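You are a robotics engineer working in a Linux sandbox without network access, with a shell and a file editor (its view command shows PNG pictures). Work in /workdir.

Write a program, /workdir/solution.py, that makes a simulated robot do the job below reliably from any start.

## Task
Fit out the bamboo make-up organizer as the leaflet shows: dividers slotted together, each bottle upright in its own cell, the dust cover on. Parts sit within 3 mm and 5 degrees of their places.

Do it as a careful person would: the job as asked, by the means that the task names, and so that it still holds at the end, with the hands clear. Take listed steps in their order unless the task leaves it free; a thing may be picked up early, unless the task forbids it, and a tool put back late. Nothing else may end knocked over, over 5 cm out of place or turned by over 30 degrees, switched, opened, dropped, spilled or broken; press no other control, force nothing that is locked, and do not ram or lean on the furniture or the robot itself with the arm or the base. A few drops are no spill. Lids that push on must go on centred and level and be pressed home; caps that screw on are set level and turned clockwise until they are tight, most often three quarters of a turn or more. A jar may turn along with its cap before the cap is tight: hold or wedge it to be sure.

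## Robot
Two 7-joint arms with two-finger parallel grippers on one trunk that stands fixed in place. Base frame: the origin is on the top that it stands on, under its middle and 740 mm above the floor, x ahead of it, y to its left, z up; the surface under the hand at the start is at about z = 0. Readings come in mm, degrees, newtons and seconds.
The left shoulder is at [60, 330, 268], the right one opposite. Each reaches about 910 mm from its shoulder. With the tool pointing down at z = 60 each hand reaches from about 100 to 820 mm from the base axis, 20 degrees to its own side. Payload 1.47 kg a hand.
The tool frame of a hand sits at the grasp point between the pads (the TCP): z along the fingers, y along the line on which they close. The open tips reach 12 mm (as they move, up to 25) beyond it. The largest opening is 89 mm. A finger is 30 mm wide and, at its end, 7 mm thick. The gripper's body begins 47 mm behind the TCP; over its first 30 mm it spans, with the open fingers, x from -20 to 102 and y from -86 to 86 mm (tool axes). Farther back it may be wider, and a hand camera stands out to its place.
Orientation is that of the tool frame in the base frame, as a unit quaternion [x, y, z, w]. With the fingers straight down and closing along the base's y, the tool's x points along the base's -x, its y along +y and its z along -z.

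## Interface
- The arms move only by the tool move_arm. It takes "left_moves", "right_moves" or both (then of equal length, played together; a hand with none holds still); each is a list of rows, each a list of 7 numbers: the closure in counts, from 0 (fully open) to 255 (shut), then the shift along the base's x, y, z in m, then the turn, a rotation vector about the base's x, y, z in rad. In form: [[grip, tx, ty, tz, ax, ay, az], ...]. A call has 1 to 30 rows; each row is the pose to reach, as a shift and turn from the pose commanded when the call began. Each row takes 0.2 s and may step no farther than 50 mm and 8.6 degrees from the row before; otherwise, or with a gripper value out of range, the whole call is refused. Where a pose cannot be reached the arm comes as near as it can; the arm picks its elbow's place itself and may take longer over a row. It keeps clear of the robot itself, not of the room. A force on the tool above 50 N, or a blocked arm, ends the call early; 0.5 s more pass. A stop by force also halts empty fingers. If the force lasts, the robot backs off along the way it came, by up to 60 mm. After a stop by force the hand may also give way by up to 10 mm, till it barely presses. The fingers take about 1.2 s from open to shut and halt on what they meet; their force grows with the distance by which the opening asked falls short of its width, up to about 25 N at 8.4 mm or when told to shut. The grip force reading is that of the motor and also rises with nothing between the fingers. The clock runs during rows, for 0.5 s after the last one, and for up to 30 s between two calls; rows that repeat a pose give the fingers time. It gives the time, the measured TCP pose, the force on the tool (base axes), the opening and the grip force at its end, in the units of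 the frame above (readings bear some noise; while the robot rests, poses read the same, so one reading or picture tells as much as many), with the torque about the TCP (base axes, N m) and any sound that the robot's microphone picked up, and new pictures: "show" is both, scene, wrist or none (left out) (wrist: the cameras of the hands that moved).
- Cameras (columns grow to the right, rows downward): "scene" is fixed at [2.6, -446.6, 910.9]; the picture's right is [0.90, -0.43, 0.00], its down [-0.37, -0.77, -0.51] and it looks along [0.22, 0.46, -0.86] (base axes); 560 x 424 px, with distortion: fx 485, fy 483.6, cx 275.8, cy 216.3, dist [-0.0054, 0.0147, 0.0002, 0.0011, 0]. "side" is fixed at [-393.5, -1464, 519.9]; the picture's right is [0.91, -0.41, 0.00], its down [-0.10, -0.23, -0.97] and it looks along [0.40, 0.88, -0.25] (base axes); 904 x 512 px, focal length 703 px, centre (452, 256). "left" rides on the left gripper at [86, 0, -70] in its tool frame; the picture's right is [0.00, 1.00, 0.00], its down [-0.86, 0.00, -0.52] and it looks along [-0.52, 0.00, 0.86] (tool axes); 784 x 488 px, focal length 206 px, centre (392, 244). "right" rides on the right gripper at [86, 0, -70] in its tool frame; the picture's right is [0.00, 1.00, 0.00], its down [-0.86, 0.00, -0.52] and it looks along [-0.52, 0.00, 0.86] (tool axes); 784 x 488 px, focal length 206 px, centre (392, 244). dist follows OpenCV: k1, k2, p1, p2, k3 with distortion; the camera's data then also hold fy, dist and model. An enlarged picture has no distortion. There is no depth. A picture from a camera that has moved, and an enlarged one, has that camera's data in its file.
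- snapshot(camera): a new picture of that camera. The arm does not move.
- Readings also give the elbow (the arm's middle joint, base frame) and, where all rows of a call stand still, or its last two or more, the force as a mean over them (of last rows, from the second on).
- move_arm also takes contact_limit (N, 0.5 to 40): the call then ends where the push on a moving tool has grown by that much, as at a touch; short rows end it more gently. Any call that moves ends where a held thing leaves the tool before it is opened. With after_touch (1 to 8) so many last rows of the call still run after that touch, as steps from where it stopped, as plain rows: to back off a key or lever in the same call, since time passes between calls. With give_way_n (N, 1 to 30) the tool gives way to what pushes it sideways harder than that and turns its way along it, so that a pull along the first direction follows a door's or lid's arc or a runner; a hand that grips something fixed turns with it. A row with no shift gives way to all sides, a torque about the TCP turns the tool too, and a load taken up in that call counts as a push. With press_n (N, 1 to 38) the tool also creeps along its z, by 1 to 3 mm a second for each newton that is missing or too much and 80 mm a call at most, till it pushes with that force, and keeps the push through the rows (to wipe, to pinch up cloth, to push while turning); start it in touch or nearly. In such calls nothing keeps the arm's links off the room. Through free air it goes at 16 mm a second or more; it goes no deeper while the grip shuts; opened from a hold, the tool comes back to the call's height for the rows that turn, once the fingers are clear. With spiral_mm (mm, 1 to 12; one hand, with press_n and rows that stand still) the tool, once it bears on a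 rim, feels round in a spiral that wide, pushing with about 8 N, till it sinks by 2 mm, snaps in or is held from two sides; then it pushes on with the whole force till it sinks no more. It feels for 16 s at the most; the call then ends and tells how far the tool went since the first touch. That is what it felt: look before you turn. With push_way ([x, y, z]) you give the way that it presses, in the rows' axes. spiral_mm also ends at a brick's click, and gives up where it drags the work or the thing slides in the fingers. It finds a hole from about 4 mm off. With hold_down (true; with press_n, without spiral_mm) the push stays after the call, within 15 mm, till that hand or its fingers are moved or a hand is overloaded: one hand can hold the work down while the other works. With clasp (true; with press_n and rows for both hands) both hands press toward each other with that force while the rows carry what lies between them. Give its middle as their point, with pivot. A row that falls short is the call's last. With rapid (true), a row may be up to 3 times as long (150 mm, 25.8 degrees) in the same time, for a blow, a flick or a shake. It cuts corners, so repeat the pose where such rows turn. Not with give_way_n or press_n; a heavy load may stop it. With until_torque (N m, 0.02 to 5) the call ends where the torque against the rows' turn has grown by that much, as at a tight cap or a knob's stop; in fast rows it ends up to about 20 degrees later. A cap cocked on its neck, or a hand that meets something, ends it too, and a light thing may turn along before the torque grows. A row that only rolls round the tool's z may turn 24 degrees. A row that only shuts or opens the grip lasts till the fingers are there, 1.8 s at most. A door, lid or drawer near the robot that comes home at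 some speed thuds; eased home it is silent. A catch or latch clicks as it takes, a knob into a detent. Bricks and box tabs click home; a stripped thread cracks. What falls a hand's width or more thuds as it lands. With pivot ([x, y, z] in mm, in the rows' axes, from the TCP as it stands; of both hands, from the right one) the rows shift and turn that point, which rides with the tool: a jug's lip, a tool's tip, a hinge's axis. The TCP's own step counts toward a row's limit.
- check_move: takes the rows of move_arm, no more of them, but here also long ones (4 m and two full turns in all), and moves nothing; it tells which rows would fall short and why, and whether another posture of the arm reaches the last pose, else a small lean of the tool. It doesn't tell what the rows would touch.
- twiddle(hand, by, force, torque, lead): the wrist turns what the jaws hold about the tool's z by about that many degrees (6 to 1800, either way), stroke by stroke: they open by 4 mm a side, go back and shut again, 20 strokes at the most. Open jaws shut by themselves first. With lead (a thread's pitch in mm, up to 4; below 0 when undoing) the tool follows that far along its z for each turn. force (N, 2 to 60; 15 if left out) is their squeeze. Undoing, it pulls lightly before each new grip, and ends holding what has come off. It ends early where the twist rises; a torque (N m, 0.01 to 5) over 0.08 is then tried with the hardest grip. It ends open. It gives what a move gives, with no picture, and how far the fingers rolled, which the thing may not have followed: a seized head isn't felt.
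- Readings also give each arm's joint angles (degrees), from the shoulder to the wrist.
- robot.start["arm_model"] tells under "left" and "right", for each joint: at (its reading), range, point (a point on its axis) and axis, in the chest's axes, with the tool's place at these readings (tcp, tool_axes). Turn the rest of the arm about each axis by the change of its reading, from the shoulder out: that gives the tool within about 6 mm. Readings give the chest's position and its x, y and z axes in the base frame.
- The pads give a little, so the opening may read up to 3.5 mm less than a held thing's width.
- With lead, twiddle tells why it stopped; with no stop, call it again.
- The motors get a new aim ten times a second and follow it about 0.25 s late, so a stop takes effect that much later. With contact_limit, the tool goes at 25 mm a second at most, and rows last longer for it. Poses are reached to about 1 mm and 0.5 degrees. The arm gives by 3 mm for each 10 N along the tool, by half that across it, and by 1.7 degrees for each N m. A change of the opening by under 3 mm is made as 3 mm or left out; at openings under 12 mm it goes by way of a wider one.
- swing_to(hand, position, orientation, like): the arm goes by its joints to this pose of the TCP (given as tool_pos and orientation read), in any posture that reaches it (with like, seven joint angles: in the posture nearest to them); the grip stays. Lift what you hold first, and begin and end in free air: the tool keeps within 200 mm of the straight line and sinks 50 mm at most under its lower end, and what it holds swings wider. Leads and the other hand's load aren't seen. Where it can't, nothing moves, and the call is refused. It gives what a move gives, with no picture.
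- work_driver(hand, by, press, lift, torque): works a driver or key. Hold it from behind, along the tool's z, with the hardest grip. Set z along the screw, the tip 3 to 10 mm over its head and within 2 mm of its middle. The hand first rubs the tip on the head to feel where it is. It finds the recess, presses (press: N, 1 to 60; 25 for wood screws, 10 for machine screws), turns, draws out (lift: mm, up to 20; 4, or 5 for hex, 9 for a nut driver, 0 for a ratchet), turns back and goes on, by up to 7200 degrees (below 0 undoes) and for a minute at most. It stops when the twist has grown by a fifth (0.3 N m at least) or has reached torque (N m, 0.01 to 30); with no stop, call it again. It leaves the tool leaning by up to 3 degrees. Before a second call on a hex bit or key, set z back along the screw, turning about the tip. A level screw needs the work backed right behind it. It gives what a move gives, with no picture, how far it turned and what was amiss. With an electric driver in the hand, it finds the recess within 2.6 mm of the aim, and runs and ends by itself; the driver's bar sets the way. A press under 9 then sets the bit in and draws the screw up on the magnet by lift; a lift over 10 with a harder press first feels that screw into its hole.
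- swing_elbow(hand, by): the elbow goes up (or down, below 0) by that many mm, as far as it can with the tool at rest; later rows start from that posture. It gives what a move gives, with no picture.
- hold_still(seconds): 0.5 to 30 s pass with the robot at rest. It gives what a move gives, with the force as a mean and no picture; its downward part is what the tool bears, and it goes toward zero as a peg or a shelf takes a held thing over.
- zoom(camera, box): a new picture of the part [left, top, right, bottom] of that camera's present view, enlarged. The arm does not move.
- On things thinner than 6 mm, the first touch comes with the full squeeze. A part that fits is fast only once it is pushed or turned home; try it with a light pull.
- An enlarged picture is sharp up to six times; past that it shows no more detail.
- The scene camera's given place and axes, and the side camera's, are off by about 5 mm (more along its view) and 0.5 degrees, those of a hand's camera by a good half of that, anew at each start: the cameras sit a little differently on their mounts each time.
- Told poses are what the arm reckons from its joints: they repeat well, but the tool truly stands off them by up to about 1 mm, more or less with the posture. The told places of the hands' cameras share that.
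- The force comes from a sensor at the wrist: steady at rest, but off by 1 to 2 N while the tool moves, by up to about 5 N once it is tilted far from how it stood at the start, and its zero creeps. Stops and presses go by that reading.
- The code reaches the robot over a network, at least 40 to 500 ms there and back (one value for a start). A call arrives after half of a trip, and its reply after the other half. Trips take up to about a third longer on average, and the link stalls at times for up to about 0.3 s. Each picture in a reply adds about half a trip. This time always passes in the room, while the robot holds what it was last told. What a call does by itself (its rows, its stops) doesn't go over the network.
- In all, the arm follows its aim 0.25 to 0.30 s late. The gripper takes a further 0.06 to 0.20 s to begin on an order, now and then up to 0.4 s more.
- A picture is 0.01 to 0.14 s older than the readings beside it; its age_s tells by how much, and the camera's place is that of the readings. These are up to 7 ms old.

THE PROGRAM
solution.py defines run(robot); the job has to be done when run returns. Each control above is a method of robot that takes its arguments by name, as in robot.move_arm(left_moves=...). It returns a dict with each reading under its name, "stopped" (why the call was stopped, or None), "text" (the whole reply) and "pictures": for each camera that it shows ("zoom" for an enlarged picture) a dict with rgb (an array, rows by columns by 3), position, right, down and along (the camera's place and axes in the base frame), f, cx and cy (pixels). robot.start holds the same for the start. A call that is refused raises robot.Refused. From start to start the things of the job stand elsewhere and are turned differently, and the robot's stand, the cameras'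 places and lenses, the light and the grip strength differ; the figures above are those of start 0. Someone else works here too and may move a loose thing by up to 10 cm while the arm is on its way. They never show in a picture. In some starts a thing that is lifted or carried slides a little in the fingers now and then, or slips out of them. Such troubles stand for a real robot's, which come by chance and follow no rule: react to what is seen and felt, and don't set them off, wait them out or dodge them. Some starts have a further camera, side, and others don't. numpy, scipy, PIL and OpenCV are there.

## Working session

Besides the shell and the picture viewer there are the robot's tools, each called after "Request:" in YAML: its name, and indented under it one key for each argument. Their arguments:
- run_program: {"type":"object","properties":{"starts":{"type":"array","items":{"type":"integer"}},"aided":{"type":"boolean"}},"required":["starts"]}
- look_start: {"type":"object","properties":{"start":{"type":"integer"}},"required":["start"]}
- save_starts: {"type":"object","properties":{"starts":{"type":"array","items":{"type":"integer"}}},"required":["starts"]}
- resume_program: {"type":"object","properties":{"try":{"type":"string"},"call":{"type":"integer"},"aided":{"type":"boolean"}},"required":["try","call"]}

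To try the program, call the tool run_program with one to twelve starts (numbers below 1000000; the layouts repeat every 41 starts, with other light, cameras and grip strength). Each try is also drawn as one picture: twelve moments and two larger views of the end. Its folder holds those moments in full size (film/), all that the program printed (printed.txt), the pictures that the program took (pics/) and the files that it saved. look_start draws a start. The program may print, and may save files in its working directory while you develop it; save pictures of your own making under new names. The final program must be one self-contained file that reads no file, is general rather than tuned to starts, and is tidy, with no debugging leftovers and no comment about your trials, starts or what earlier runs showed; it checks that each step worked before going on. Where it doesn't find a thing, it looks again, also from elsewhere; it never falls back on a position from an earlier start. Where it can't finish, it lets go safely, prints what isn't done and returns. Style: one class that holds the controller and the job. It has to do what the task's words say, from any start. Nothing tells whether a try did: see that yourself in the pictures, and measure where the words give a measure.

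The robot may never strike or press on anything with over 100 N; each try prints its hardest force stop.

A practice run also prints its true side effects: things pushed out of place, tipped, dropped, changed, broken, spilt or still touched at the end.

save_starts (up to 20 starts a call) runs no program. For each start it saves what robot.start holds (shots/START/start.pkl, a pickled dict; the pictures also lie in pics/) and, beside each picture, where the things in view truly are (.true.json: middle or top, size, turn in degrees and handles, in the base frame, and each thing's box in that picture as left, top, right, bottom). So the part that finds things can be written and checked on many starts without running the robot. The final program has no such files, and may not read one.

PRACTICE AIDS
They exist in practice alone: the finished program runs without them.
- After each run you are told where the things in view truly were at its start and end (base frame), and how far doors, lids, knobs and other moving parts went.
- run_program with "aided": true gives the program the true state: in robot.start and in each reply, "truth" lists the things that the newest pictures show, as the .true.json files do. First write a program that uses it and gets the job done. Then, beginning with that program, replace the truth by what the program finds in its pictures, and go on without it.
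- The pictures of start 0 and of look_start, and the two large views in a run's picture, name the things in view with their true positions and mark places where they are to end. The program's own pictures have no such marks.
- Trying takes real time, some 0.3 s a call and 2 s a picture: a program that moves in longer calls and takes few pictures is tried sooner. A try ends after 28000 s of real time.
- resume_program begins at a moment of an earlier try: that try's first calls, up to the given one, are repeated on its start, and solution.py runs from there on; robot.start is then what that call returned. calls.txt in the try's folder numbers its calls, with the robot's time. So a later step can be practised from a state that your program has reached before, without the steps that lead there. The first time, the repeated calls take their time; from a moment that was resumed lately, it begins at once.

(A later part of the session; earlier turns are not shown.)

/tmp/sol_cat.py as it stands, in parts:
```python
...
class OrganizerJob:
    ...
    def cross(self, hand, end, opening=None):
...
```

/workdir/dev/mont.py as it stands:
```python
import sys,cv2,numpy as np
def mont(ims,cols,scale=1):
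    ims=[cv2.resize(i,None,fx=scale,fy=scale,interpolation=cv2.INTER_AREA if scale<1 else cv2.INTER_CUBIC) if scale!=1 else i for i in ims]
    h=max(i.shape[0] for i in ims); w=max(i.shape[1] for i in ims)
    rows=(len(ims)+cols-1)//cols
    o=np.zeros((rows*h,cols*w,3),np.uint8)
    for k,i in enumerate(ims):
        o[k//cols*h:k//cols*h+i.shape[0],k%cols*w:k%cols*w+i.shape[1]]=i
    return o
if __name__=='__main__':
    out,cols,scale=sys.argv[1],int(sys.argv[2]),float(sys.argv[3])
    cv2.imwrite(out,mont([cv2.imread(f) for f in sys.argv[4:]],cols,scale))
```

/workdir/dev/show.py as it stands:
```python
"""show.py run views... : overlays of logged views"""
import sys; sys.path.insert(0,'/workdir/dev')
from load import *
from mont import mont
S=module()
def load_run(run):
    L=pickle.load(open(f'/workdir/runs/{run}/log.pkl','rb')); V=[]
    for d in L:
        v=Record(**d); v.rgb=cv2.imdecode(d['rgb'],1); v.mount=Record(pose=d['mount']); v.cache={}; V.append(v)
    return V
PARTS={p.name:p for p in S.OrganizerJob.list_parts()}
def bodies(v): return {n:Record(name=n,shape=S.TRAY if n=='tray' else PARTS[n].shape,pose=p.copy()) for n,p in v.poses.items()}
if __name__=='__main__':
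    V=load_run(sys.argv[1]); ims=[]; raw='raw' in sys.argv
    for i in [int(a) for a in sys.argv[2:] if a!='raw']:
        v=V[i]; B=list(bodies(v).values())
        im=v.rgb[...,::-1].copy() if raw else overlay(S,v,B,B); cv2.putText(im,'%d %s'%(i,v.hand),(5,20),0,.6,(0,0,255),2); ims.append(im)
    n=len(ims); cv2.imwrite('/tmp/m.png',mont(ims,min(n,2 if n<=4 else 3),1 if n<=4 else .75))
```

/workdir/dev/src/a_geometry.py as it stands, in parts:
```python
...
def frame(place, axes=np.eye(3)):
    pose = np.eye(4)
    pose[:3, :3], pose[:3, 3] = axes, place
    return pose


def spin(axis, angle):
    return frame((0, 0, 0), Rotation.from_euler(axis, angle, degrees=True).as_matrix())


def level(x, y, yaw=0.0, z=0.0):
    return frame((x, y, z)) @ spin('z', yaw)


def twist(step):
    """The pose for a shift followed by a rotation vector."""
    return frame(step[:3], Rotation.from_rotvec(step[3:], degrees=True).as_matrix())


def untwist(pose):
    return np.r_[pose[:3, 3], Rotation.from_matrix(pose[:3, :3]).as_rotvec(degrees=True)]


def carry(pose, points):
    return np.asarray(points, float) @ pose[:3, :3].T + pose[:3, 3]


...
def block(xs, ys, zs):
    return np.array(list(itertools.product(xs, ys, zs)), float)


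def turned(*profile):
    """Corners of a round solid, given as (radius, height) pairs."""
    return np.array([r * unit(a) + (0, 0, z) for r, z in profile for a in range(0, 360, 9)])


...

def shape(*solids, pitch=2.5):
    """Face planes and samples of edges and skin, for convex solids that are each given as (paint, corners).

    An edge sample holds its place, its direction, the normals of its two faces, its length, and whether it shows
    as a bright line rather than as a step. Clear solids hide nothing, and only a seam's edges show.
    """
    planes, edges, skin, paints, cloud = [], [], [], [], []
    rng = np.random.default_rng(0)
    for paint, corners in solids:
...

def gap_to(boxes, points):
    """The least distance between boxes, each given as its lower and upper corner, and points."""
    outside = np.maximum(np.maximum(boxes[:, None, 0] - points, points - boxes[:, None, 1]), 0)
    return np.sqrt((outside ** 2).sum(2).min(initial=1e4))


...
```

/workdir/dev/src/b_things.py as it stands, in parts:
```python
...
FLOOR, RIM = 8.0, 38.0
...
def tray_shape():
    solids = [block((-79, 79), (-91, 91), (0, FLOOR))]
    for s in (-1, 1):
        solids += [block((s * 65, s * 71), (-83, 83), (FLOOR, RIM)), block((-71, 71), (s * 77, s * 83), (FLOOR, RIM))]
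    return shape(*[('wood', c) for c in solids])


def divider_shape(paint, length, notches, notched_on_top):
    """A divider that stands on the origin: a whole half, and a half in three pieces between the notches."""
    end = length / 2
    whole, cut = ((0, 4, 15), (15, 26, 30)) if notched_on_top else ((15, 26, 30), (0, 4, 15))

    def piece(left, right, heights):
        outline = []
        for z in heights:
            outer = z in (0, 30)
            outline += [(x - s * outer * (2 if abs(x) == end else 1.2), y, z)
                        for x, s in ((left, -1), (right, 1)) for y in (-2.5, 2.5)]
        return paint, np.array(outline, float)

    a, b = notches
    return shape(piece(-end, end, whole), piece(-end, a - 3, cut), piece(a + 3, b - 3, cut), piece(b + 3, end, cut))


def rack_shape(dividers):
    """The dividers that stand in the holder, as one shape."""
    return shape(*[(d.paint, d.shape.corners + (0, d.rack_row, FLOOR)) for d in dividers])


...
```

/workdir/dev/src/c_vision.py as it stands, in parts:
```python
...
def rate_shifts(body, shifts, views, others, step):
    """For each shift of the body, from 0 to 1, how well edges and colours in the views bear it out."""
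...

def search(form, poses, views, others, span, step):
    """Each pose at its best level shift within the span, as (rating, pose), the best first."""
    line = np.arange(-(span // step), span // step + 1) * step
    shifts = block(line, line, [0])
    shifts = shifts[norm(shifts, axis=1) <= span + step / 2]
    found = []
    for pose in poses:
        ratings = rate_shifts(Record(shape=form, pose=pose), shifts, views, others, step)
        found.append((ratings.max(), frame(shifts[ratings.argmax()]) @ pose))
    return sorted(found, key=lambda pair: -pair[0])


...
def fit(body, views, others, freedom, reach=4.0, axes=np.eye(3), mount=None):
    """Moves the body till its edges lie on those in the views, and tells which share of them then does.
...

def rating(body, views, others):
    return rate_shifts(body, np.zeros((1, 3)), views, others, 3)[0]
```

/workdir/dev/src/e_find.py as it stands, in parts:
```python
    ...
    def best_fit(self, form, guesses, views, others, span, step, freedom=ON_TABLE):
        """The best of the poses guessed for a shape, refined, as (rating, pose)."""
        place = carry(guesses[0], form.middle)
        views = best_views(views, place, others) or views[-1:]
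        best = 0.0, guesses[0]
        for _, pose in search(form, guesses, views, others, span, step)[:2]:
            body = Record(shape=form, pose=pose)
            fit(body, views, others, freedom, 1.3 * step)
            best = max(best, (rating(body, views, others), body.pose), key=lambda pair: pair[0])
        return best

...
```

```bash
cd /workdir; python3 - <<'E'
p='dev/src/a_geometry.py'; s=open(p).read()
a=s.index('def shape('); b=s.index('def gap_to(')
s=s[:a]+'''def hull_edges(corners, hull, pitch):
    """Samples along a solid's edges: place, direction, the normals of the two faces, and length."""
    samples = []
    for i, (triangle, normal) in enumerate(zip(hull.simplices, hull.equations[:, :3])):
        for k, j in enumerate(hull.neighbors[i]):
            other = hull.equations[j, :3]
            if j > i and normal @ other < 0.9999:
                a, b = corners[np.delete(triangle, k)]
                length = norm(b - a)
                count = max(1, round(length / pitch))
                samples += [[*(a + (b - a) * (n + 0.5) / count), *(b - a) / length, *normal, *other, length / count]
                            for n in range(count)]
    return np.array(samples)


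def shape(*solids, pitch=2.5, stress_ends=0):
    """Face planes and samples of edges and skin, for convex solids that are each given as (paint, corners).

    Clear solids hide nothing and show no edges; a seam's edges show as bright lines. Where solids of one paint
    join there is no edge. A long thin shape may have its short edges count for more.
    """
    hulls = [(paint, corners, ConvexHull(corners)) for paint, corners in solids]
    planes, edges, skin, paints, cloud = [], [], [], [], []
    rng = np.random.default_rng(0)
    for paint, corners, hull in hulls:
        own, triangles = hull_edges(corners, hull, pitch), corners[hull.simplices]
        area = norm(np.cross(triangles[:, 1] - triangles[:, 0], triangles[:, 2] - triangles[:, 0]), axis=1) / 2
        picks = rng.choice(len(area), int(area.sum() / pitch ** 2) + 1, p=area / area.sum())
        spots = np.einsum('nk,nkd->nd', rng.dirichlet((1, 1, 1), len(picks)), triangles[picks])
        cloud += [own[:, :3], spots]
        for faces in (h.equations for p, _, h in hulls if p == paint and h is not hull):
            own = own[(own[:, :3] @ faces[:, :3].T + faces[:, 3]).max(1) > 0.01]
        own[:, 12] *= 1 + stress_ends * (abs(own[:, 3]) < 0.9)
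        if paint != 'clear':
            edges.append(np.c_[own, np.full(len(own), paint == 'seam')])
        if paint not in ('clear', 'seam'):
            planes.append(np.unique(hull.equations.round(5), axis=0))
            skin.append(np.c_[spots, hull.equations[picks, :3]][::4])
            paints += [paint] * len(skin[-1])
    corners, cloud = np.vstack([c for _, c in solids]), np.vstack(cloud)
    low, high = corners.min(0), corners.max(0)
    return Record(planes=planes, edges=np.vstack(edges), skin=np.vstack(skin), paints=np.array(paints),
                  cloud=cloud[np.unique(cloud // (2 * pitch), axis=0, return_index=True)[1]],
                  box=np.array([low, high]), corners=block(*zip(low, high)), middle=(low + high) / 2,
                  radius=norm(high - low) / 2)


'''+s[b:]
s=s.replace('''def turned(''','''def disc(span, step):
    """Level shifts on a grid, out to the span."""
    line = np.arange(-(span // step), span // step + 1) * step
    shifts = block(line, line, [0])
    return shifts[norm(shifts, axis=1) <= span + step / 2]


def turned(''')
open(p,'w').write(s)

p='dev/src/b_things.py'; s=open(p).read()
s=s.replace('''    return shape(piece(-end, end, whole), piece(-end, a - 3, cut), piece(a + 3, b - 3, cut), piece(b + 3, end, cut))''',
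'''    return shape(piece(-end, end, whole), piece(-end, a - 3, cut), piece(a + 3, b - 3, cut), piece(b + 3, end, cut),
                 pitch=1.7, stress_ends=3)''')
s=s.replace('''for d in dividers])''','''for d in dividers], stress_ends=2)''')
s=s.replace('''        solids += [block((s * 65, s * 71), (-83, 83), (FLOOR, RIM)), block((-71, 71), (s * 77, s * 83), (FLOOR, RIM))]''','''        solids += [block((s * 65, s * 71), (-77, 77), (FLOOR, RIM)), block((-71, 71), (s * 77, s * 83), (FLOOR, RIM))]''')
open(p,'w').write(s)

p='dev/src/c_vision.py'; s=open(p).read()
s=s.replace('''def search(form, poses, views, others, span, step):
    """Each pose at its best level shift within the span, as (rating, pose), the best first."""
    line = np.arange(-(span // step), span // step + 1) * step
    shifts = block(line, line, [0])
    shifts = shifts[norm(shifts, axis=1) <= span + step / 2]
''','''def search(form, poses, views, others, shifts, step):
    """Each pose at the best of the shifts, which lie a step apart, as (rating, pose), the best first."""
''')
s=s.replace('''def rating(body, views, others):
    return rate_shifts(body, np.zeros((1, 3)), views, others, 3)[0]
''','''def rating(body, views, others, step=2.5):
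    return float(rate_shifts(body, np.zeros((1, 3)), views, others, step)[0])


def best_fit(form, guesses, views, others, shifts, step, freedom, axes=np.eye(3)):
    """The best of the poses guessed for a shape, shifted and refined, as (rating, pose)."""
    best = 0.0, guesses[0]
    for _, pose in search(form, guesses, views, others, shifts, step)[:3]:
        body = Record(shape=form, pose=pose)
        fit(body, views, others, freedom, 1.3 * step, axes)
        best = max(best, (rating(body, views, others, min(step, 2.5)), body.pose), key=lambda pair: pair[0])
    return best
''')
s=s.replace("    best = 0.0, guesses[0]\n    for _, pose in search(form","    best = 0.0, guesses[0]\n    for _, pose in search(form")
open(p,'w').write(s)
E
cat > dev/c7.py <<'E'
import sys,time; sys.path.insert(0,'/workdir/dev')
from show import *
globals().update(S.__dict__)
V=load_run('011_start0'); ims=[]
m=twist(np.array([-0.57,-0.63,0.47,-0.08,0.2,0.08]))
for i,n,held in((16,'long divider 1',0),(19,'long divider 2',0),(22,'short divider 1',0),(17,'long divider 1',1),(20,'long divider 2',1)):
    v=V[i]; v.mount.pose=m; B=bodies(v); b=B[n]; O=[o for o in B.values() if o is not b]
    t=min((t for t in v.truth if 'divider' in t['name']),key=lambda t:norm(np.array(t['centre'])-carry(b.pose,(0,0,15))))
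    T=level(*t['centre'][:2],t['yaw'],t['centre'][2]-15)
    ax=v.tool[:3,:3]
    sh=block(np.arange(-9,9.1,1),np.arange(-3,3.1,1),[0])@b.pose[:3,:3].T
    r=rate_shifts(b,sh,[v],O,1).reshape(19,7).max(1)
    t0=time.time(); sc,p=best_fit(b.shape,[b.pose],[v],O,sh,1,(2,.7,1,.3,1,.5) if held else (4,4,0,0,0,4),ax if held else np.eye(3))
    print(i,(r*100).astype(int),'%.2f'%sc,'vs truth',untwist(inv(T)@p),'%.1fs'%(time.time()-t0))
for i,n in((18,'long divider 1'),(21,'long divider 2')):
    v=V[i]; v.mount.pose=m; B=bodies(v); b=B[n]; O=[o for o in B.values() if o is not b]
    for a in(0,11.6,-11.6):
        g=b.pose@frame((0,0,15+15*(a!=0)))@spin('y',a)@frame((0,0,-15))
        sc,p=best_fit(b.shape,[g],[v],O,block(np.arange(-4,4.1,1),[0],[0])@b.pose[:3,:3].T,1,(2,.7,1,.5,1,.5),b.pose[:3,:3]); print(i,a,'%.2f'%sc,untwist(inv(g)@p))
E
python3 dev/c7.py
```

```text
16 [46 44 46 45 43 41 41 42 42 38 38 38 38 39 37 37 38 38 36] 0.47 vs truth [-9.74  0.02  0.   -0.    0.    2.83] 0.0s
19 [51 51 50 51 50 52 55 58 55 53 51 51 48 46 45 46 46 45 45] 0.77 vs truth [-1.8  -0.3   0.   -0.    0.    0.33] 0.0s
22 [73 72 72 74 74 74 75 75 75 76 75 74 72 70 67 66 64 63 62] 0.86 vs truth [-0.26 -1.19  0.    0.    0.    0.21] 0.0s
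17 [55 56 55 53 54 53 56 54 54 55 59 59 63 69 69 56 48 53 51] 0.71 vs truth [-1.24  0.47 -0.37  0.08  0.41  0.48] 0.0s
20 [61 61 62 64 64 63 62 66 67 69 69 70 63 59 56 56 53 46 43] 0.72 vs truth [-0.08  0.68 -0.04  0.09  0.79  0.05] 0.0s
18 0 0.54 [-1.85 -0.22  0.61  0.07 -1.25  0.47]
18 11.6 0.60 [ 4.64 -0.11  2.63  0.21 -0.36  0.15]
18 -11.6 0.66 [ 2.65 -0.31 -1.29  0.17  0.47  0.2 ]
21 0 0.62 [-0.96 -0.48  0.94 -0.1   0.1   0.42]
21 11.6 0.68 [-2.38 -0.47  0.21  0.11 -0.13  0.32]
21 -11.6 0.74 [ 3.07 -0.59 -0.27  0.11  0.21  0.12]
```

```bash
cd /workdir && ls && wc -l dev/src/*
```

```text
dev
pics
runs
shots
solution.py
start0
  161 dev/src/a_geometry.py
  115 dev/src/b_things.py
  287 dev/src/c_vision.py
  232 dev/src/d_control.py
  152 dev/src/e_find.py
  183 dev/src/f_job.py
 1130 total
```

```bash
cd /workdir && cat dev/src/a_geometry.py dev/src/b_things.py
```

```text
"""Fits out the bamboo make-up organizer: dividers, bottles and dust cover, in the leaflet's order.

Lengths are in mm and angles in degrees. A pose is a 4 x 4 matrix in the base frame. Each thing has a shape made
of convex solids, which serves to find it in the hand cameras' pictures and to keep the hands clear of it.
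"""
import itertools
from types import SimpleNamespace as Record

import cv2
import numpy as np
from numpy.linalg import inv, norm
from scipy.spatial import ConvexHull
from scipy.spatial.transform import Rotation


# ---------------------------------------------------------------- poses

def frame(place, axes=np.eye(3)):
    pose = np.eye(4)
    pose[:3, :3], pose[:3, 3] = axes, place
    return pose


def spin(axis, angle):
    return frame((0, 0, 0), Rotation.from_euler(axis, angle, degrees=True).as_matrix())


def level(x, y, yaw=0.0, z=0.0):
    return frame((x, y, z)) @ spin('z', yaw)


def twist(step):
    """The pose for a shift followed by a rotation vector."""
    return frame(step[:3], Rotation.from_rotvec(step[3:], degrees=True).as_matrix())


def untwist(pose):
    return np.r_[pose[:3, 3], Rotation.from_matrix(pose[:3, :3]).as_rotvec(degrees=True)]


def carry(pose, points):
    return np.asarray(points, float) @ pose[:3, :3].T + pose[:3, 3]


def wrap(angle, period=360):
    return (angle + period / 2) % period - period / 2


def bearing(vector):
    return np.degrees(np.arctan2(vector[1], vector[0]))


def yaw_of(pose):
    return bearing(pose[:2, 0])


def raised(pose, height):
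    return frame((0, 0, height)) @ pose


def unit(angle):
    return np.array([np.cos(np.radians(angle)), np.sin(np.radians(angle)), 0.0])


# ---------------------------------------------------------------- shapes

def block(xs, ys, zs):
    return np.array(list(itertools.product(xs, ys, zs)), float)


def disc(span, step):
    """Level shifts on a grid, out to the span."""
    line = np.arange(-(span // step), span // step + 1) * step
    shifts = block(line, line, [0])
    return shifts[norm(shifts, axis=1) <= span + step / 2]


def turned(*profile):
    """Corners of a round solid, given as (radius, height) pairs."""
    return np.array([r * unit(a) + (0, 0, z) for r, z in profile for a in range(0, 360, 9)])


def rounded(x, y, z, radius):
    """Corners of a box with rounded edges that stands on the origin."""
    ball = np.array([np.cos(np.radians(b)) * unit(a) + (0, 0, np.sin(np.radians(b)))
                     for a in range(0, 91, 30) for b in range(0, 91, 30)])
    corner = np.array([x, y, z]) / 2 - radius + radius * ball
    return np.vstack([corner * signs for signs in block((-1, 1), (-1, 1), (-1, 1))]) + (0, 0, z / 2)


def hull_edges(corners, hull, pitch):
    """Samples along a solid's edges: place, direction, the normals of the two faces, and length."""
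    samples = []
    for i, (triangle, normal) in enumerate(zip(hull.simplices, hull.equations[:, :3])):
        for k, j in enumerate(hull.neighbors[i]):
            other = hull.equations[j, :3]
            if j > i and normal @ other < 0.9999:
                a, b = corners[np.delete(triangle, k)]
                length = norm(b - a)
                count = max(1, round(length / pitch))
                samples += [[*(a + (b - a) * (n + 0.5) / count), *(b - a) / length, *normal, *other, length / count]
                            for n in range(count)]
    return np.array(samples)


def shape(*solids, pitch=2.5, stress_ends=0):
    """Face planes and samples of edges and skin, for convex solids that are each given as (paint, corners).

    Clear solids hide nothing and show no edges; a seam's edges show as bright lines. Where solids of one paint
    join there is no edge. A long thin shape may have its short edges count for more.
    """
    hulls = [(paint, corners, ConvexHull(corners)) for paint, corners in solids]
    planes, edges, skin, paints, cloud = [], [], [], [], []
    rng = np.random.default_rng(0)
    for paint, corners, hull in hulls:
        own, triangles = hull_edges(corners, hull, pitch), corners[hull.simplices]
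        area = norm(np.cross(triangles[:, 1] - triangles[:, 0], triangles[:, 2] - triangles[:, 0]), axis=1) / 2
        picks = rng.choice(len(area), int(area.sum() / pitch ** 2) + 1, p=area / area.sum())
        spots = np.einsum('nk,nkd->nd', rng.dirichlet((1, 1, 1), len(picks)), triangles[picks])
        cloud += [own[:, :3], spots]
        for faces in (h.equations for p, _, h in hulls if p == paint and h is not hull):
            own = own[(own[:, :3] @ faces[:, :3].T + faces[:, 3]).max(1) > 0.01]
        own[:, 12] *= 1 + stress_ends * (abs(own[:, 3]) < 0.9)
        if paint != 'clear':
            edges.append(np.c_[own, np.full(len(own), paint == 'seam')])
        if paint not in ('clear', 'seam'):
            planes.append(np.unique(hull.equations.round(5), axis=0))
            skin.append(np.c_[spots, hull.equations[picks, :3]][::4])
            paints += [paint] * len(skin[-1])
    corners, cloud = np.vstack([c for _, c in solids]), np.vstack(cloud)
    low, high = corners.min(0), corners.max(0)
    return Record(planes=planes, edges=np.vstack(edges), skin=np.vstack(skin), paints=np.array(paints),
                  cloud=cloud[np.unique(cloud // (2 * pitch), axis=0, return_index=True)[1]],
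                  box=np.array([low, high]), corners=block(*zip(low, high)), middle=(low + high) / 2,
                  radius=norm(high - low) / 2)


def gap_to(boxes, points):
    """The least distance between boxes, each given as its lower and upper corner, and points."""
    outside = np.maximum(np.maximum(boxes[:, None, 0] - points, points - boxes[:, None, 1]), 0)
    return np.sqrt((outside ** 2).sum(2).min(initial=1e4))


def blocked(points, eye, body, grow):
    """Which of the points the body hides from the eye, with its solids grown by so much."""
    back = inv(body.pose)
    points, eye = carry(back, points), carry(back, eye)
    rays = eye - points
    along = np.clip(((body.shape.middle - points) * rays).sum(1) / (rays * rays).sum(1), 0, 1)
    near = np.flatnonzero(norm(points + along[:, None] * rays - body.shape.middle, axis=1)
                          < body.shape.radius + 2 * abs(grow))
    hidden = np.zeros(len(points), bool)
    for planes in body.shape.planes if len(near) else ():
        a = points[near] @ planes[:, :3].T + planes[:, 3] - grow
        b = planes[:, :3] @ eye + planes[:, 3] - grow
        t = a / np.where(a == b, 1e-9, a - b)
        enter = np.where(a > 0, np.where(b > 0, 2, t), 0).max(1)
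        leave = np.where((a <= 0) & (b > 0), t, 1).min(1)
        hidden[near[enter < leave]] = True
    return hidden


# ---------------------------------------------------------------- the organizer and its parts

FLOOR, RIM = 8.0, 38.0
LONG_SLOTS, SHORT_SLOTS = (-30.5, 14.5), (-26.5, 26.5)
CELL_ROWS = (-53.0, 0.0, 53.0)
RACK_ROWS = (-60.0, -20.0, 20.0, 60.0)


def tray_shape():
    solids = [block((-79, 79), (-91, 91), (0, FLOOR))]
    for s in (-1, 1):
        solids += [block((s * 65, s * 71), (-77, 77), (FLOOR, RIM)), block((-71, 71), (s * 77, s * 83), (FLOOR, RIM))]
    return shape(*[('wood', c) for c in solids])


def divider_shape(paint, length, notches, notched_on_top):
    """A divider that stands on the origin: a whole half, and a half in three pieces between the notches."""
    end = length / 2
    whole, cut = ((0, 4, 15), (15, 26, 30)) if notched_on_top else ((15, 26, 30), (0, 4, 15))

    def piece(left, right, heights):
        outline = []
        for z in heights:
            outer = z in (0, 30)
            outline += [(x - s * outer * (2 if abs(x) == end else 1.2), y, z)
                        for x, s in ((left, -1), (right, 1)) for y in (-2.5, 2.5)]
        return paint, np.array(outline, float)

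    a, b = notches
    return shape(piece(-end, end, whole), piece(-end, a - 3, cut), piece(a + 3, b - 3, cut), piece(b + 3, end, cut),
                 pitch=1.7, stress_ends=3)


def rack_shape(dividers):
    """The dividers that stand in the holder, as one shape."""
    return shape(*[(d.paint, d.shape.corners + (0, d.rack_row, FLOOR)) for d in dividers], stress_ends=2)


def bottle_shape(kind, colour):
    if kind == 'serum':
        return shape((colour, turned((17.5, 0), (19.5, 2), (19.5, 41), (17, 46), (11, 49))),
                     ('white', turned((10, 49), (10, 62))), ('white', turned((6, 62), (6, 74), (3.5, 77))))
    if kind == 'lacquer':
        return shape((colour, rounded(31, 39, 36, 4)), ('black', turned((8, 36), (8, 70))))
    return shape((colour, rounded(24, 39, 50, 3.5)), ('gold', turned((9.5, 50), (9.5, 74))))


COLOURS = {'foundation': ('cream', 'beige', 'brown'), 'lacquer': ('pink', 'red', 'purple'),
           'serum': ('blue', 'orange', 'green')}

TRAY = tray_shape()
RIBS = shape(*[('wood', block((x + s * 3.5, x + s * 6.5), (e * 74, e * 77), (FLOOR, RIM)))
               for x in LONG_SLOTS for s in (-1, 1) for e in (-1, 1)])
LONG = divider_shape('walnut', 153, SHORT_SLOTS, True)
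SHORT = divider_shape('maple', 129, LONG_SLOTS, False)
HOLDER = shape(('dark', block((-40, 40), (-75, 75), (0, FLOOR))))
KNOB = shape(('wood', turned((12, 87), (12, 109))))
COVER = shape(('wood', turned((12, 87), (12, 109))), ('clear', block((-75, 75), (-87, 87), (0, 87))),
              ('seam', block((-73.7, 73.7), (-85.7, 85.7), (84.5, 84.51))))
SHEET = shape(('paper', np.array([(x, y, z) for x in (-210, 210) for y, z in ((-96, 0), (38, 265), (40, 264))])),
              pitch=8)
LEAFLET = shape(('paper', np.array([(x, y, z) for x in (-210, 210) for y, z in ((-96, 0), (38, 265), (97, 0))])),
                pitch=5)
WALL_BEHIND_LEAFLET = 125
PILLAR = shape(('robot', turned((63, 0), (63, 10))), ('robot', turned((48, 0), (48, 160), (62, 330))), pitch=5)
POST = shape(('robot', turned((50, 0), (50, 48))), ('robot', block((-120, 70), (-28, 28), (90, 112))),
             ('robot', np.vstack([turned((22, 0)), turned((22, 600)) - (140, 0, 0)])), pitch=5)

# Ranges of hue, saturation and lightness, from CIE Lab.
ANY_HUE = (-180, 180)
PAINTS = {
    'cream': ((70, 92), (13, 30), (35, 90)), 'beige': ((56, 68), (30, 56), (25, 68)),
    'brown': ((38, 56), (25, 62), (6, 38)), 'pink': ((-2, 16), (28, 65), (25, 70)),
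    'red': ((22, 37), (62, 130), (12, 45)), 'purple': ((-54, -36), (45, 110), (6, 35)),
    'blue': ((-80, -66), (45, 100), (10, 45)), 'orange': ((45, 61), (64, 95), (20, 62)),
    'green': ((135, 151), (35, 80), (14, 55)), 'gold': ((70, 98), (35, 80), (18, 95)),
    'wood': ((68, 83), (40, 70), (20, 75)), 'maple': ((77, 100), (14, 48), (25, 95)),
    'walnut': ((35, 62), (20, 60), (4, 45)), 'black': (ANY_HUE, (0, 200), (0, 14)),
    'white': (ANY_HUE, (0, 15), (62, 100)), 'paper': (ANY_HUE, (0, 14), (60, 100)),
    'grey': (ANY_HUE, (0, 6), (25, 66)), 'slate': ((-170, -50), (0, 25), (20, 70)),
}


# ---------------------------------------------------------------- the hand

def tip_reach(opening):
    """How far the fingertips reach beyond the TCP."""
    return np.interp(opening, (40, 70, 89), (25, 19, 12))


def hand_blocks(opening):
    """The hand as boxes in the tool frame, each as its lower and upper corner."""
    inner, tip = opening / 2, tip_reach(opening)
    boxes = [((-38, -55, -150), (38, 55, -47)), ((-60, -40, -122), (0, 40, -80)),
             ((38, -20, -102), (108, 20, -60)), ((-55, -55, -300), (55, 55, -150))]
    for near, far, top, bottom in ((0, 8, tip - 4, tip), (0, 15, tip - 45, tip - 4), (0, 30, tip - 65, tip - 45),
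                                   (0, max(64 - inner, 42), -75, tip - 60)):
        boxes += [((-15, inner + near, top), (15, inner + far, bottom)),
                  ((-15, -inner - far, top), (15, -inner - near, bottom))]
    return np.array(boxes, float)


def pointing_down(heading, tilt=0.0):
    """The tool's axes with its camera toward the heading; a tilt above 0 lifts the camera."""
    return spin('z', heading) @ spin('x', 180) @ spin('y', tilt)


def heading_of(tool):
    return bearing(tool[:2, 1]) + 90


def wrist_of(tool):
    return carry(tool, (0, 0, -247))
```

```bash
cd /workdir && cat dev/src/c_vision.py
```

```text
# ---------------------------------------------------------------- pictures

def eye_of(view):
    return view.told @ view.mount.pose


def project(view, points):
    """Pixel places and depths of points in the base frame."""
    local = carry(inv(eye_of(view)), points)
    depth = np.maximum(local[..., 2], 1.0)
    return view.centre + view.focal * local[..., :2] / depth[..., None], depth


def cached(view, key, make):
    if key not in view.cache:
        view.cache[key] = make()
    return view.cache[key]


def colours(view, octave):
    if octave == 0:
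        return cached(view, 0, lambda: cv2.GaussianBlur(view.rgb.astype(np.float32), (0, 0), 0.8))
    return cached(view, octave, lambda: cv2.pyrDown(colours(view, octave - 1)))


def slopes(view, octave):
    """The colour gradient's products xx, xy and yy."""
    def make():
        gx, gy = (cv2.Sobel(colours(view, octave), cv2.CV_32F, *d, scale=1 / 8) for d in ((1, 0), (0, 1)))
        return np.dstack([(gx * gx).mean(2), (gx * gy).mean(2), (gy * gy).mean(2)])
    return cached(view, ('slopes', octave), make)


def likeness(view, paint):
    """For each pixel, from 0 to 1, how well it matches the paint."""
    def tones():
        light, a, b = cv2.split(cv2.cvtColor(colours(view, 0) / 255, cv2.COLOR_RGB2Lab))
        return np.degrees(np.arctan2(b, a)), 100 * np.hypot(a, b) / (light + 16), light

    def make():
        match = np.float32(1)
        for tone, (low, high), soft in zip(cached(view, 'tones', tones), PAINTS[paint], (7, 8, 10)):
            match = match * np.clip(1 - np.maximum(low - tone, tone - high) / soft, 0, 1)
        return match
    return cached(view, paint, make)


def uncovered(view):
    """1 where the picture is free of the camera's own hand, else 0."""
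    def make():
        mask = np.zeros(view.rgb.shape[:2], np.float32)
        mask[2:-2, 2:-2] = 1
        boxes = hand_blocks(view.opening)
        for low, high in [((-38, -55, -58), (38, 55, -47)), *boxes[4:]]:
            pixels, _ = project(view, carry(view.tool, block(*zip(np.subtract(low, 0.7), np.add(high, 0.7)))))
            cv2.fillConvexPoly(mask, cv2.convexHull(pixels.clip(-2e4, 2e4).round().astype(np.int32)), 0)
        return mask
    return cached(view, 'uncovered', make)


def sample(image, pixels, octave=0):
    """The image's values at the pixel places, which may have any leading shape."""
    spots = pixels.reshape(-1, 2) / 2 ** octave
    count = len(spots)
    spots = np.vstack([spots, np.zeros((1024 - count % 1024, 2))]).clip(-9e3, 9e3).astype(np.float32)
    values = cv2.remap(image, spots.reshape(-1, 1024, 2), None, cv2.INTER_LINEAR)
    return values.reshape(len(spots), -1)[:count].reshape(pixels.shape[:-1] + image.shape[2:])


def in_sight(view, points, others, body=None):
    """Which points nothing hides; the edge of the picture and the hand are left to `uncovered`."""
    eye, seen = eye_of(view)[:3, 3], np.ones(len(points), bool)
    for other, grow in [(o, 1.0) for o in others] + [(body, -0.15)] * (body is not None):
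        seen[seen] = ~blocked(points[seen], eye, other, grow)
    return seen


def outline(view, body, others):
    """Places, directions, lengths and line flags of the body's silhouette and crease samples in sight."""
    edges = body.shape.edges
    rays = carry(inv(body.pose), eye_of(view)[:3, 3]) - edges[:, :3]
    one, two = (edges[:, 6:9] * rays).sum(1), (edges[:, 9:12] * rays).sum(1)
    crease = (edges[:, 6:9] * edges[:, 9:12]).sum(1) < 0.5
    edges = edges[(one * two < 0) | (crease & (one > 0))]
    points = carry(body.pose, edges[:, :3])
    seen = in_sight(view, points, others, body)
    return points[seen], edges[seen, 3:6] @ body.pose[:3, :3].T, edges[seen, 12], edges[seen, 13] > 0


def skin_in_sight(view, body, others):
    """Places and paints of some skin samples that face the camera."""
    points = carry(body.pose, body.shape.skin[:, :3])
    rays = eye_of(view)[:3, 3] - points
    facing = ((body.shape.skin[:, 3:] @ body.pose[:3, :3].T) * rays).sum(1) / norm(rays, axis=1)
    picks = np.flatnonzero((facing > 0.3) & np.isin(body.shape.paints, list(PAINTS)))
    picks = picks[::1 + len(picks) // 150]
    picks = picks[in_sight(view, points[picks], others, body)]
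    return points[picks], body.shape.paints[picks]


def across(view, points, directions):
    """Pixel places, depths and unit normals in the picture of edge samples."""
    pixels, depth = project(view, points)
    along = project(view, points + directions)[0] - pixels
    along /= np.maximum(norm(along, axis=-1, keepdims=True), 1e-9)
    return pixels, depth, along[..., ::-1] * (-1, 1)


def octave_for(view, depth, size):
    """The octave of the picture in which a pixel spans about so many mm."""
    return int(np.clip(np.round(np.log2(size * view.focal / np.median(depth))), 0, 5))


def rate_shifts(body, shifts, views, others, step):
    """For each shift of the body, from 0 to 1, how well edges and colours in the views bear it out."""
    edge_sum = edge_count = paint_sum = paint_count = 1e-6
    for view in views:
        samples = outline(view, body, others)
        points, directions, lengths, lines = (s[::1 + len(s) // 160] for s in samples)
        if len(points) < 5:
            continue
        pixels, depth, normals = across(view, points + shifts[:, None], directions)
        octave = octave_for(view, depth, step / 2)
        xx, xy, yy = np.moveaxis(sample(slopes(view, octave), pixels, octave), -1, 0)
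        over = np.maximum(xx * normals[..., 0] ** 2 + 2 * xy * normals.prod(-1) + yy * normals[..., 1] ** 2, 0)
        strength = np.maximum(np.sqrt(over) - np.sqrt(np.maximum(xx + yy - over, 0)), 0)
        if lines.any():
            octave = octave_for(view, depth, 1.2)
            left, mid, right = (sample(colours(view, octave), pixels + k * 2 ** octave * normals, octave).mean(-1)
                                for k in (-2, 0, 2))
            strength = np.where(lines, 2 * np.maximum(mid - np.maximum(left, right), 0), strength)
        weight = sample(uncovered(view), pixels) * lengths / lengths.sum()
        edge_sum = edge_sum + (weight * strength / (strength + 4)).sum(1)
        edge_count = edge_count + weight.sum(1)
        points, paints = skin_in_sight(view, body, others)
        for paint in set(paints):
            pixels, _ = project(view, points[paints == paint] + shifts[:, None])
            weight = sample(uncovered(view), pixels) / len(points)
            paint_sum = paint_sum + (weight * sample(likeness(view, paint), pixels)).sum(1)
            paint_count = paint_count + weight.sum(1)
    floor = np.full(len(shifts), 0.6)
    return 0.7 * edge_sum / np.maximum(edge_count, floor) + 0.3 * paint_sum / np.maximum(paint_count, floor)


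def search(form, poses, views, others, shifts, step):
    """Each pose at the best of the shifts, which lie a step apart, as (rating, pose), the best first."""
    found = []
    for pose in poses:
        ratings = rate_shifts(Record(shape=form, pose=pose), shifts, views, others, step)
        found.append((ratings.max(), frame(shifts[ratings.argmax()]) @ pose))
    return sorted(found, key=lambda pair: -pair[0])


def nearest_edges(view, pixels, normals, depth, reach, lines):
    """Offset along the normal, in pixels, and strength of the clearest step, or bright line, within the reach."""
    octave = octave_for(view, depth, 1.2 if lines else reach / 4)
    scale = 2 ** octave
    width = np.maximum(reach * view.focal / depth / scale, 1.2)[:, None]
    steps = np.arange(-np.ceil(width.max()) - 3, np.ceil(width.max()) + 3.1, 0.5)
    line = pixels[:, None] + scale * steps[:, None] * normals[:, None]
    along = scale * normals[:, None, ::-1] * (1, -1)
    profile = sum(sample(colours(view, octave), line + k * along, octave) for k in (-1.5, -0.5, 0.5, 1.5)) / 4
    if lines:
        grey = profile.mean(2)
        answer = np.maximum(grey[:, 4:-4] - np.maximum(grey[:, :-8], grey[:, 8:]), 0)
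    else:
        answer = norm(profile[:, 5:-3] - profile[:, 3:-5], axis=2) / np.sqrt(3)
    before, here, after, steps = answer[:, :-2], answer[:, 1:-1], answer[:, 2:], steps[5:-5]
    peaks = np.where((here >= before) & (here > after), here, 0)
    best = np.arange(len(pixels)), (np.sqrt(peaks) * np.exp(-0.5 * (steps / width) ** 2)).argmax(1)
    bend = np.minimum(before[best] - 2 * here[best] + after[best], -1e-6)
    return scale * (steps[best[1]] + 0.25 * np.clip((before[best] - after[best]) / bend, -2, 2)), peaks[best]


def fit(body, views, others, freedom, reach=4.0, axes=np.eye(3), mount=None):
    """Moves the body till its edges lie on those in the views, and tells which share of them then does.

    The freedom gives how far it may plausibly shift along and turn about the axes. With a mount, the place of
    the camera on its hand is fitted too.
    """
    spread = np.maximum(np.r_[freedom, (3, 3, 3, 0.5, 0.5, 0.5) if mount else ()], 1e-5)
    moved, share = np.zeros(len(spread)), 0.0
    for near in np.geomspace(reach, 0.5, 7):
        pivot = frame(carry(body.pose, body.shape.middle), axes)
        rows, misses, weights, met, total = [], [], [], 0.0, 0.0
        for view in views:
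            samples = outline(view, body, others)
            inside = sample(uncovered(view), project(view, samples[0])[0]) > 0.99
            points, directions, lengths, lines = (s[inside] for s in samples)
            if len(points) < 5:
                continue
            pixels, depth, normals = across(view, points, directions)
            offset, strength = nearest_edges(view, pixels, normals, depth, near, False)
            if lines.any():
                offset, strength = np.where(lines, nearest_edges(view, pixels, normals, depth, near, True),
                                            (offset, strength))
            eye, grain = eye_of(view), depth / view.focal
            push = np.c_[normals, -(normals * (pixels - view.centre)).sum(1) / view.focal] @ eye[:3, :3].T
            row = [sign * np.c_[push @ at[:3, :3], np.radians(np.cross(points - at[:3, 3], push)) @ at[:3, :3]]
                   for sign, at in [(1, pivot)] + [(-1, eye)] * bool(mount)]
            miss, slack = offset * grain, np.maximum(near, 1.2 * grain)
            rows.append(np.hstack(row))
            misses.append(miss)
            weights.append(lengths / 5 * strength / (strength + 4) / (1 + (2 * miss / slack) ** 2) ** 2
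                           / (0.04 + (0.4 * grain) ** 2))
            met += lengths[(abs(miss) < 1.3 * slack) & (strength > 1.5)].sum()
            total += lengths.sum()
        if total < 30:
            return 0.0
        rows, misses, weights = np.vstack(rows), np.hstack(misses), np.hstack(weights)
        change = np.linalg.solve(rows.T @ (rows * weights[:, None]) + np.diag(spread ** -2),
                                 rows.T @ (weights * misses) - moved / spread ** 2)
        moved += change
        body.pose = pivot @ twist(change[:6]) @ inv(pivot) @ body.pose
        if mount:
            mount.pose = mount.pose @ twist(change[6:])
        share = met / total
    return share


def paint_map(paint, grid, views, others):
    """The mean likeness to the paint at points, over the views that cover them."""
    total, seen = np.zeros(len(grid), np.float32), np.zeros(len(grid), np.float32)
    for view in views:
        pixels, depth = project(view, grid)
        weight = sample(uncovered(view), pixels) * (depth < 700)
        match = weight * sample(likeness(view, paint), pixels)
        hits = np.flatnonzero(match > 0.05)
        match[hits] *= in_sight(view, grid[hits], others)
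        total, seen = total + match, seen + weight
    return total / np.maximum(seen, 1)


def table_outline(views):
    """The convex outline of the table top."""
    xs, ys = np.arange(-300, 900, 10), np.arange(-800, 800, 10)
    grid = block(xs, ys, [0])
    match = sum(paint_map(paint, grid, views, []) for paint in ('grey', 'slate'))
    mask = (match > 0.7).reshape(len(xs), len(ys)).astype(np.uint8)
    _, labels = cv2.connectedComponents(cv2.morphologyEx(mask, cv2.MORPH_OPEN, np.ones((5, 5))))
    top = labels.ravel() == 1 + np.bincount(labels.ravel(), minlength=2)[1:].argmax()
    return ConvexHull(grid[top, :2]).equations


def within(outline_planes, points, margin):
    return (points[..., :2] @ outline_planes[:, :2].T + outline_planes[:, 2]).max(-1) < -margin


def colour_spots(paint, height, radius, views, others, table, count):
    """The likeliest places on the table for a patch of this paint, seen at this height."""
    pitch = max(4.0, radius / 5)
    xs, ys = np.arange(-200, 800, pitch), np.arange(-750, 750, pitch)
    grid = block(xs, ys, [height])
    mean = (paint_map(paint, grid, views, others) * within(table, grid, 35)).reshape(len(xs), len(ys))
    near, far = (cv2.GaussianBlur(mean, (0, 0), k * radius / pitch) for k in (0.6, 1.5))
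    patch, spots = (near - far).ravel(), []
    while len(spots) < count and patch.max() > 0.02:
        spots.append(grid[patch.argmax(), :2])
        patch[norm(grid[:, :2] - spots[-1], axis=1) < 1.6 * radius] = 0
    return spots


def best_views(views, place, others, count=3):
    """The views that show the surroundings of a place most fully and finely."""
    points, rated = place + block((-20, 20), (-20, 20), (0, 25)), []
    for view in views:
        pixels, depth = project(view, points)
        share = (sample(uncovered(view), pixels) * in_sight(view, points, others)).mean()
        if share > 0.3:
            rated.append((share ** 2 * min(view.focal / depth.mean(), 2), view))
    return [view for _, view in sorted(rated, key=lambda pair: -pair[0])[:count]]


def rating(body, views, others, step=2.5):
    return float(rate_shifts(body, np.zeros((1, 3)), views, others, step)[0])


def best_fit(form, guesses, views, others, shifts, step, freedom, axes=np.eye(3)):
    """The best of the poses guessed for a shape, shifted and refined, as (rating, pose)."""
    best = 0.0, guesses[0]
    for _, pose in search(form, guesses, views, others, shifts, step)[:3]:
        body = Record(shape=form, pose=pose)
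        fit(body, views, others, freedom, 1.3 * step, axes)
        best = max(best, (rating(body, views, others, min(step, 2.5)), body.pose), key=lambda pair: pair[0])
    return best
```

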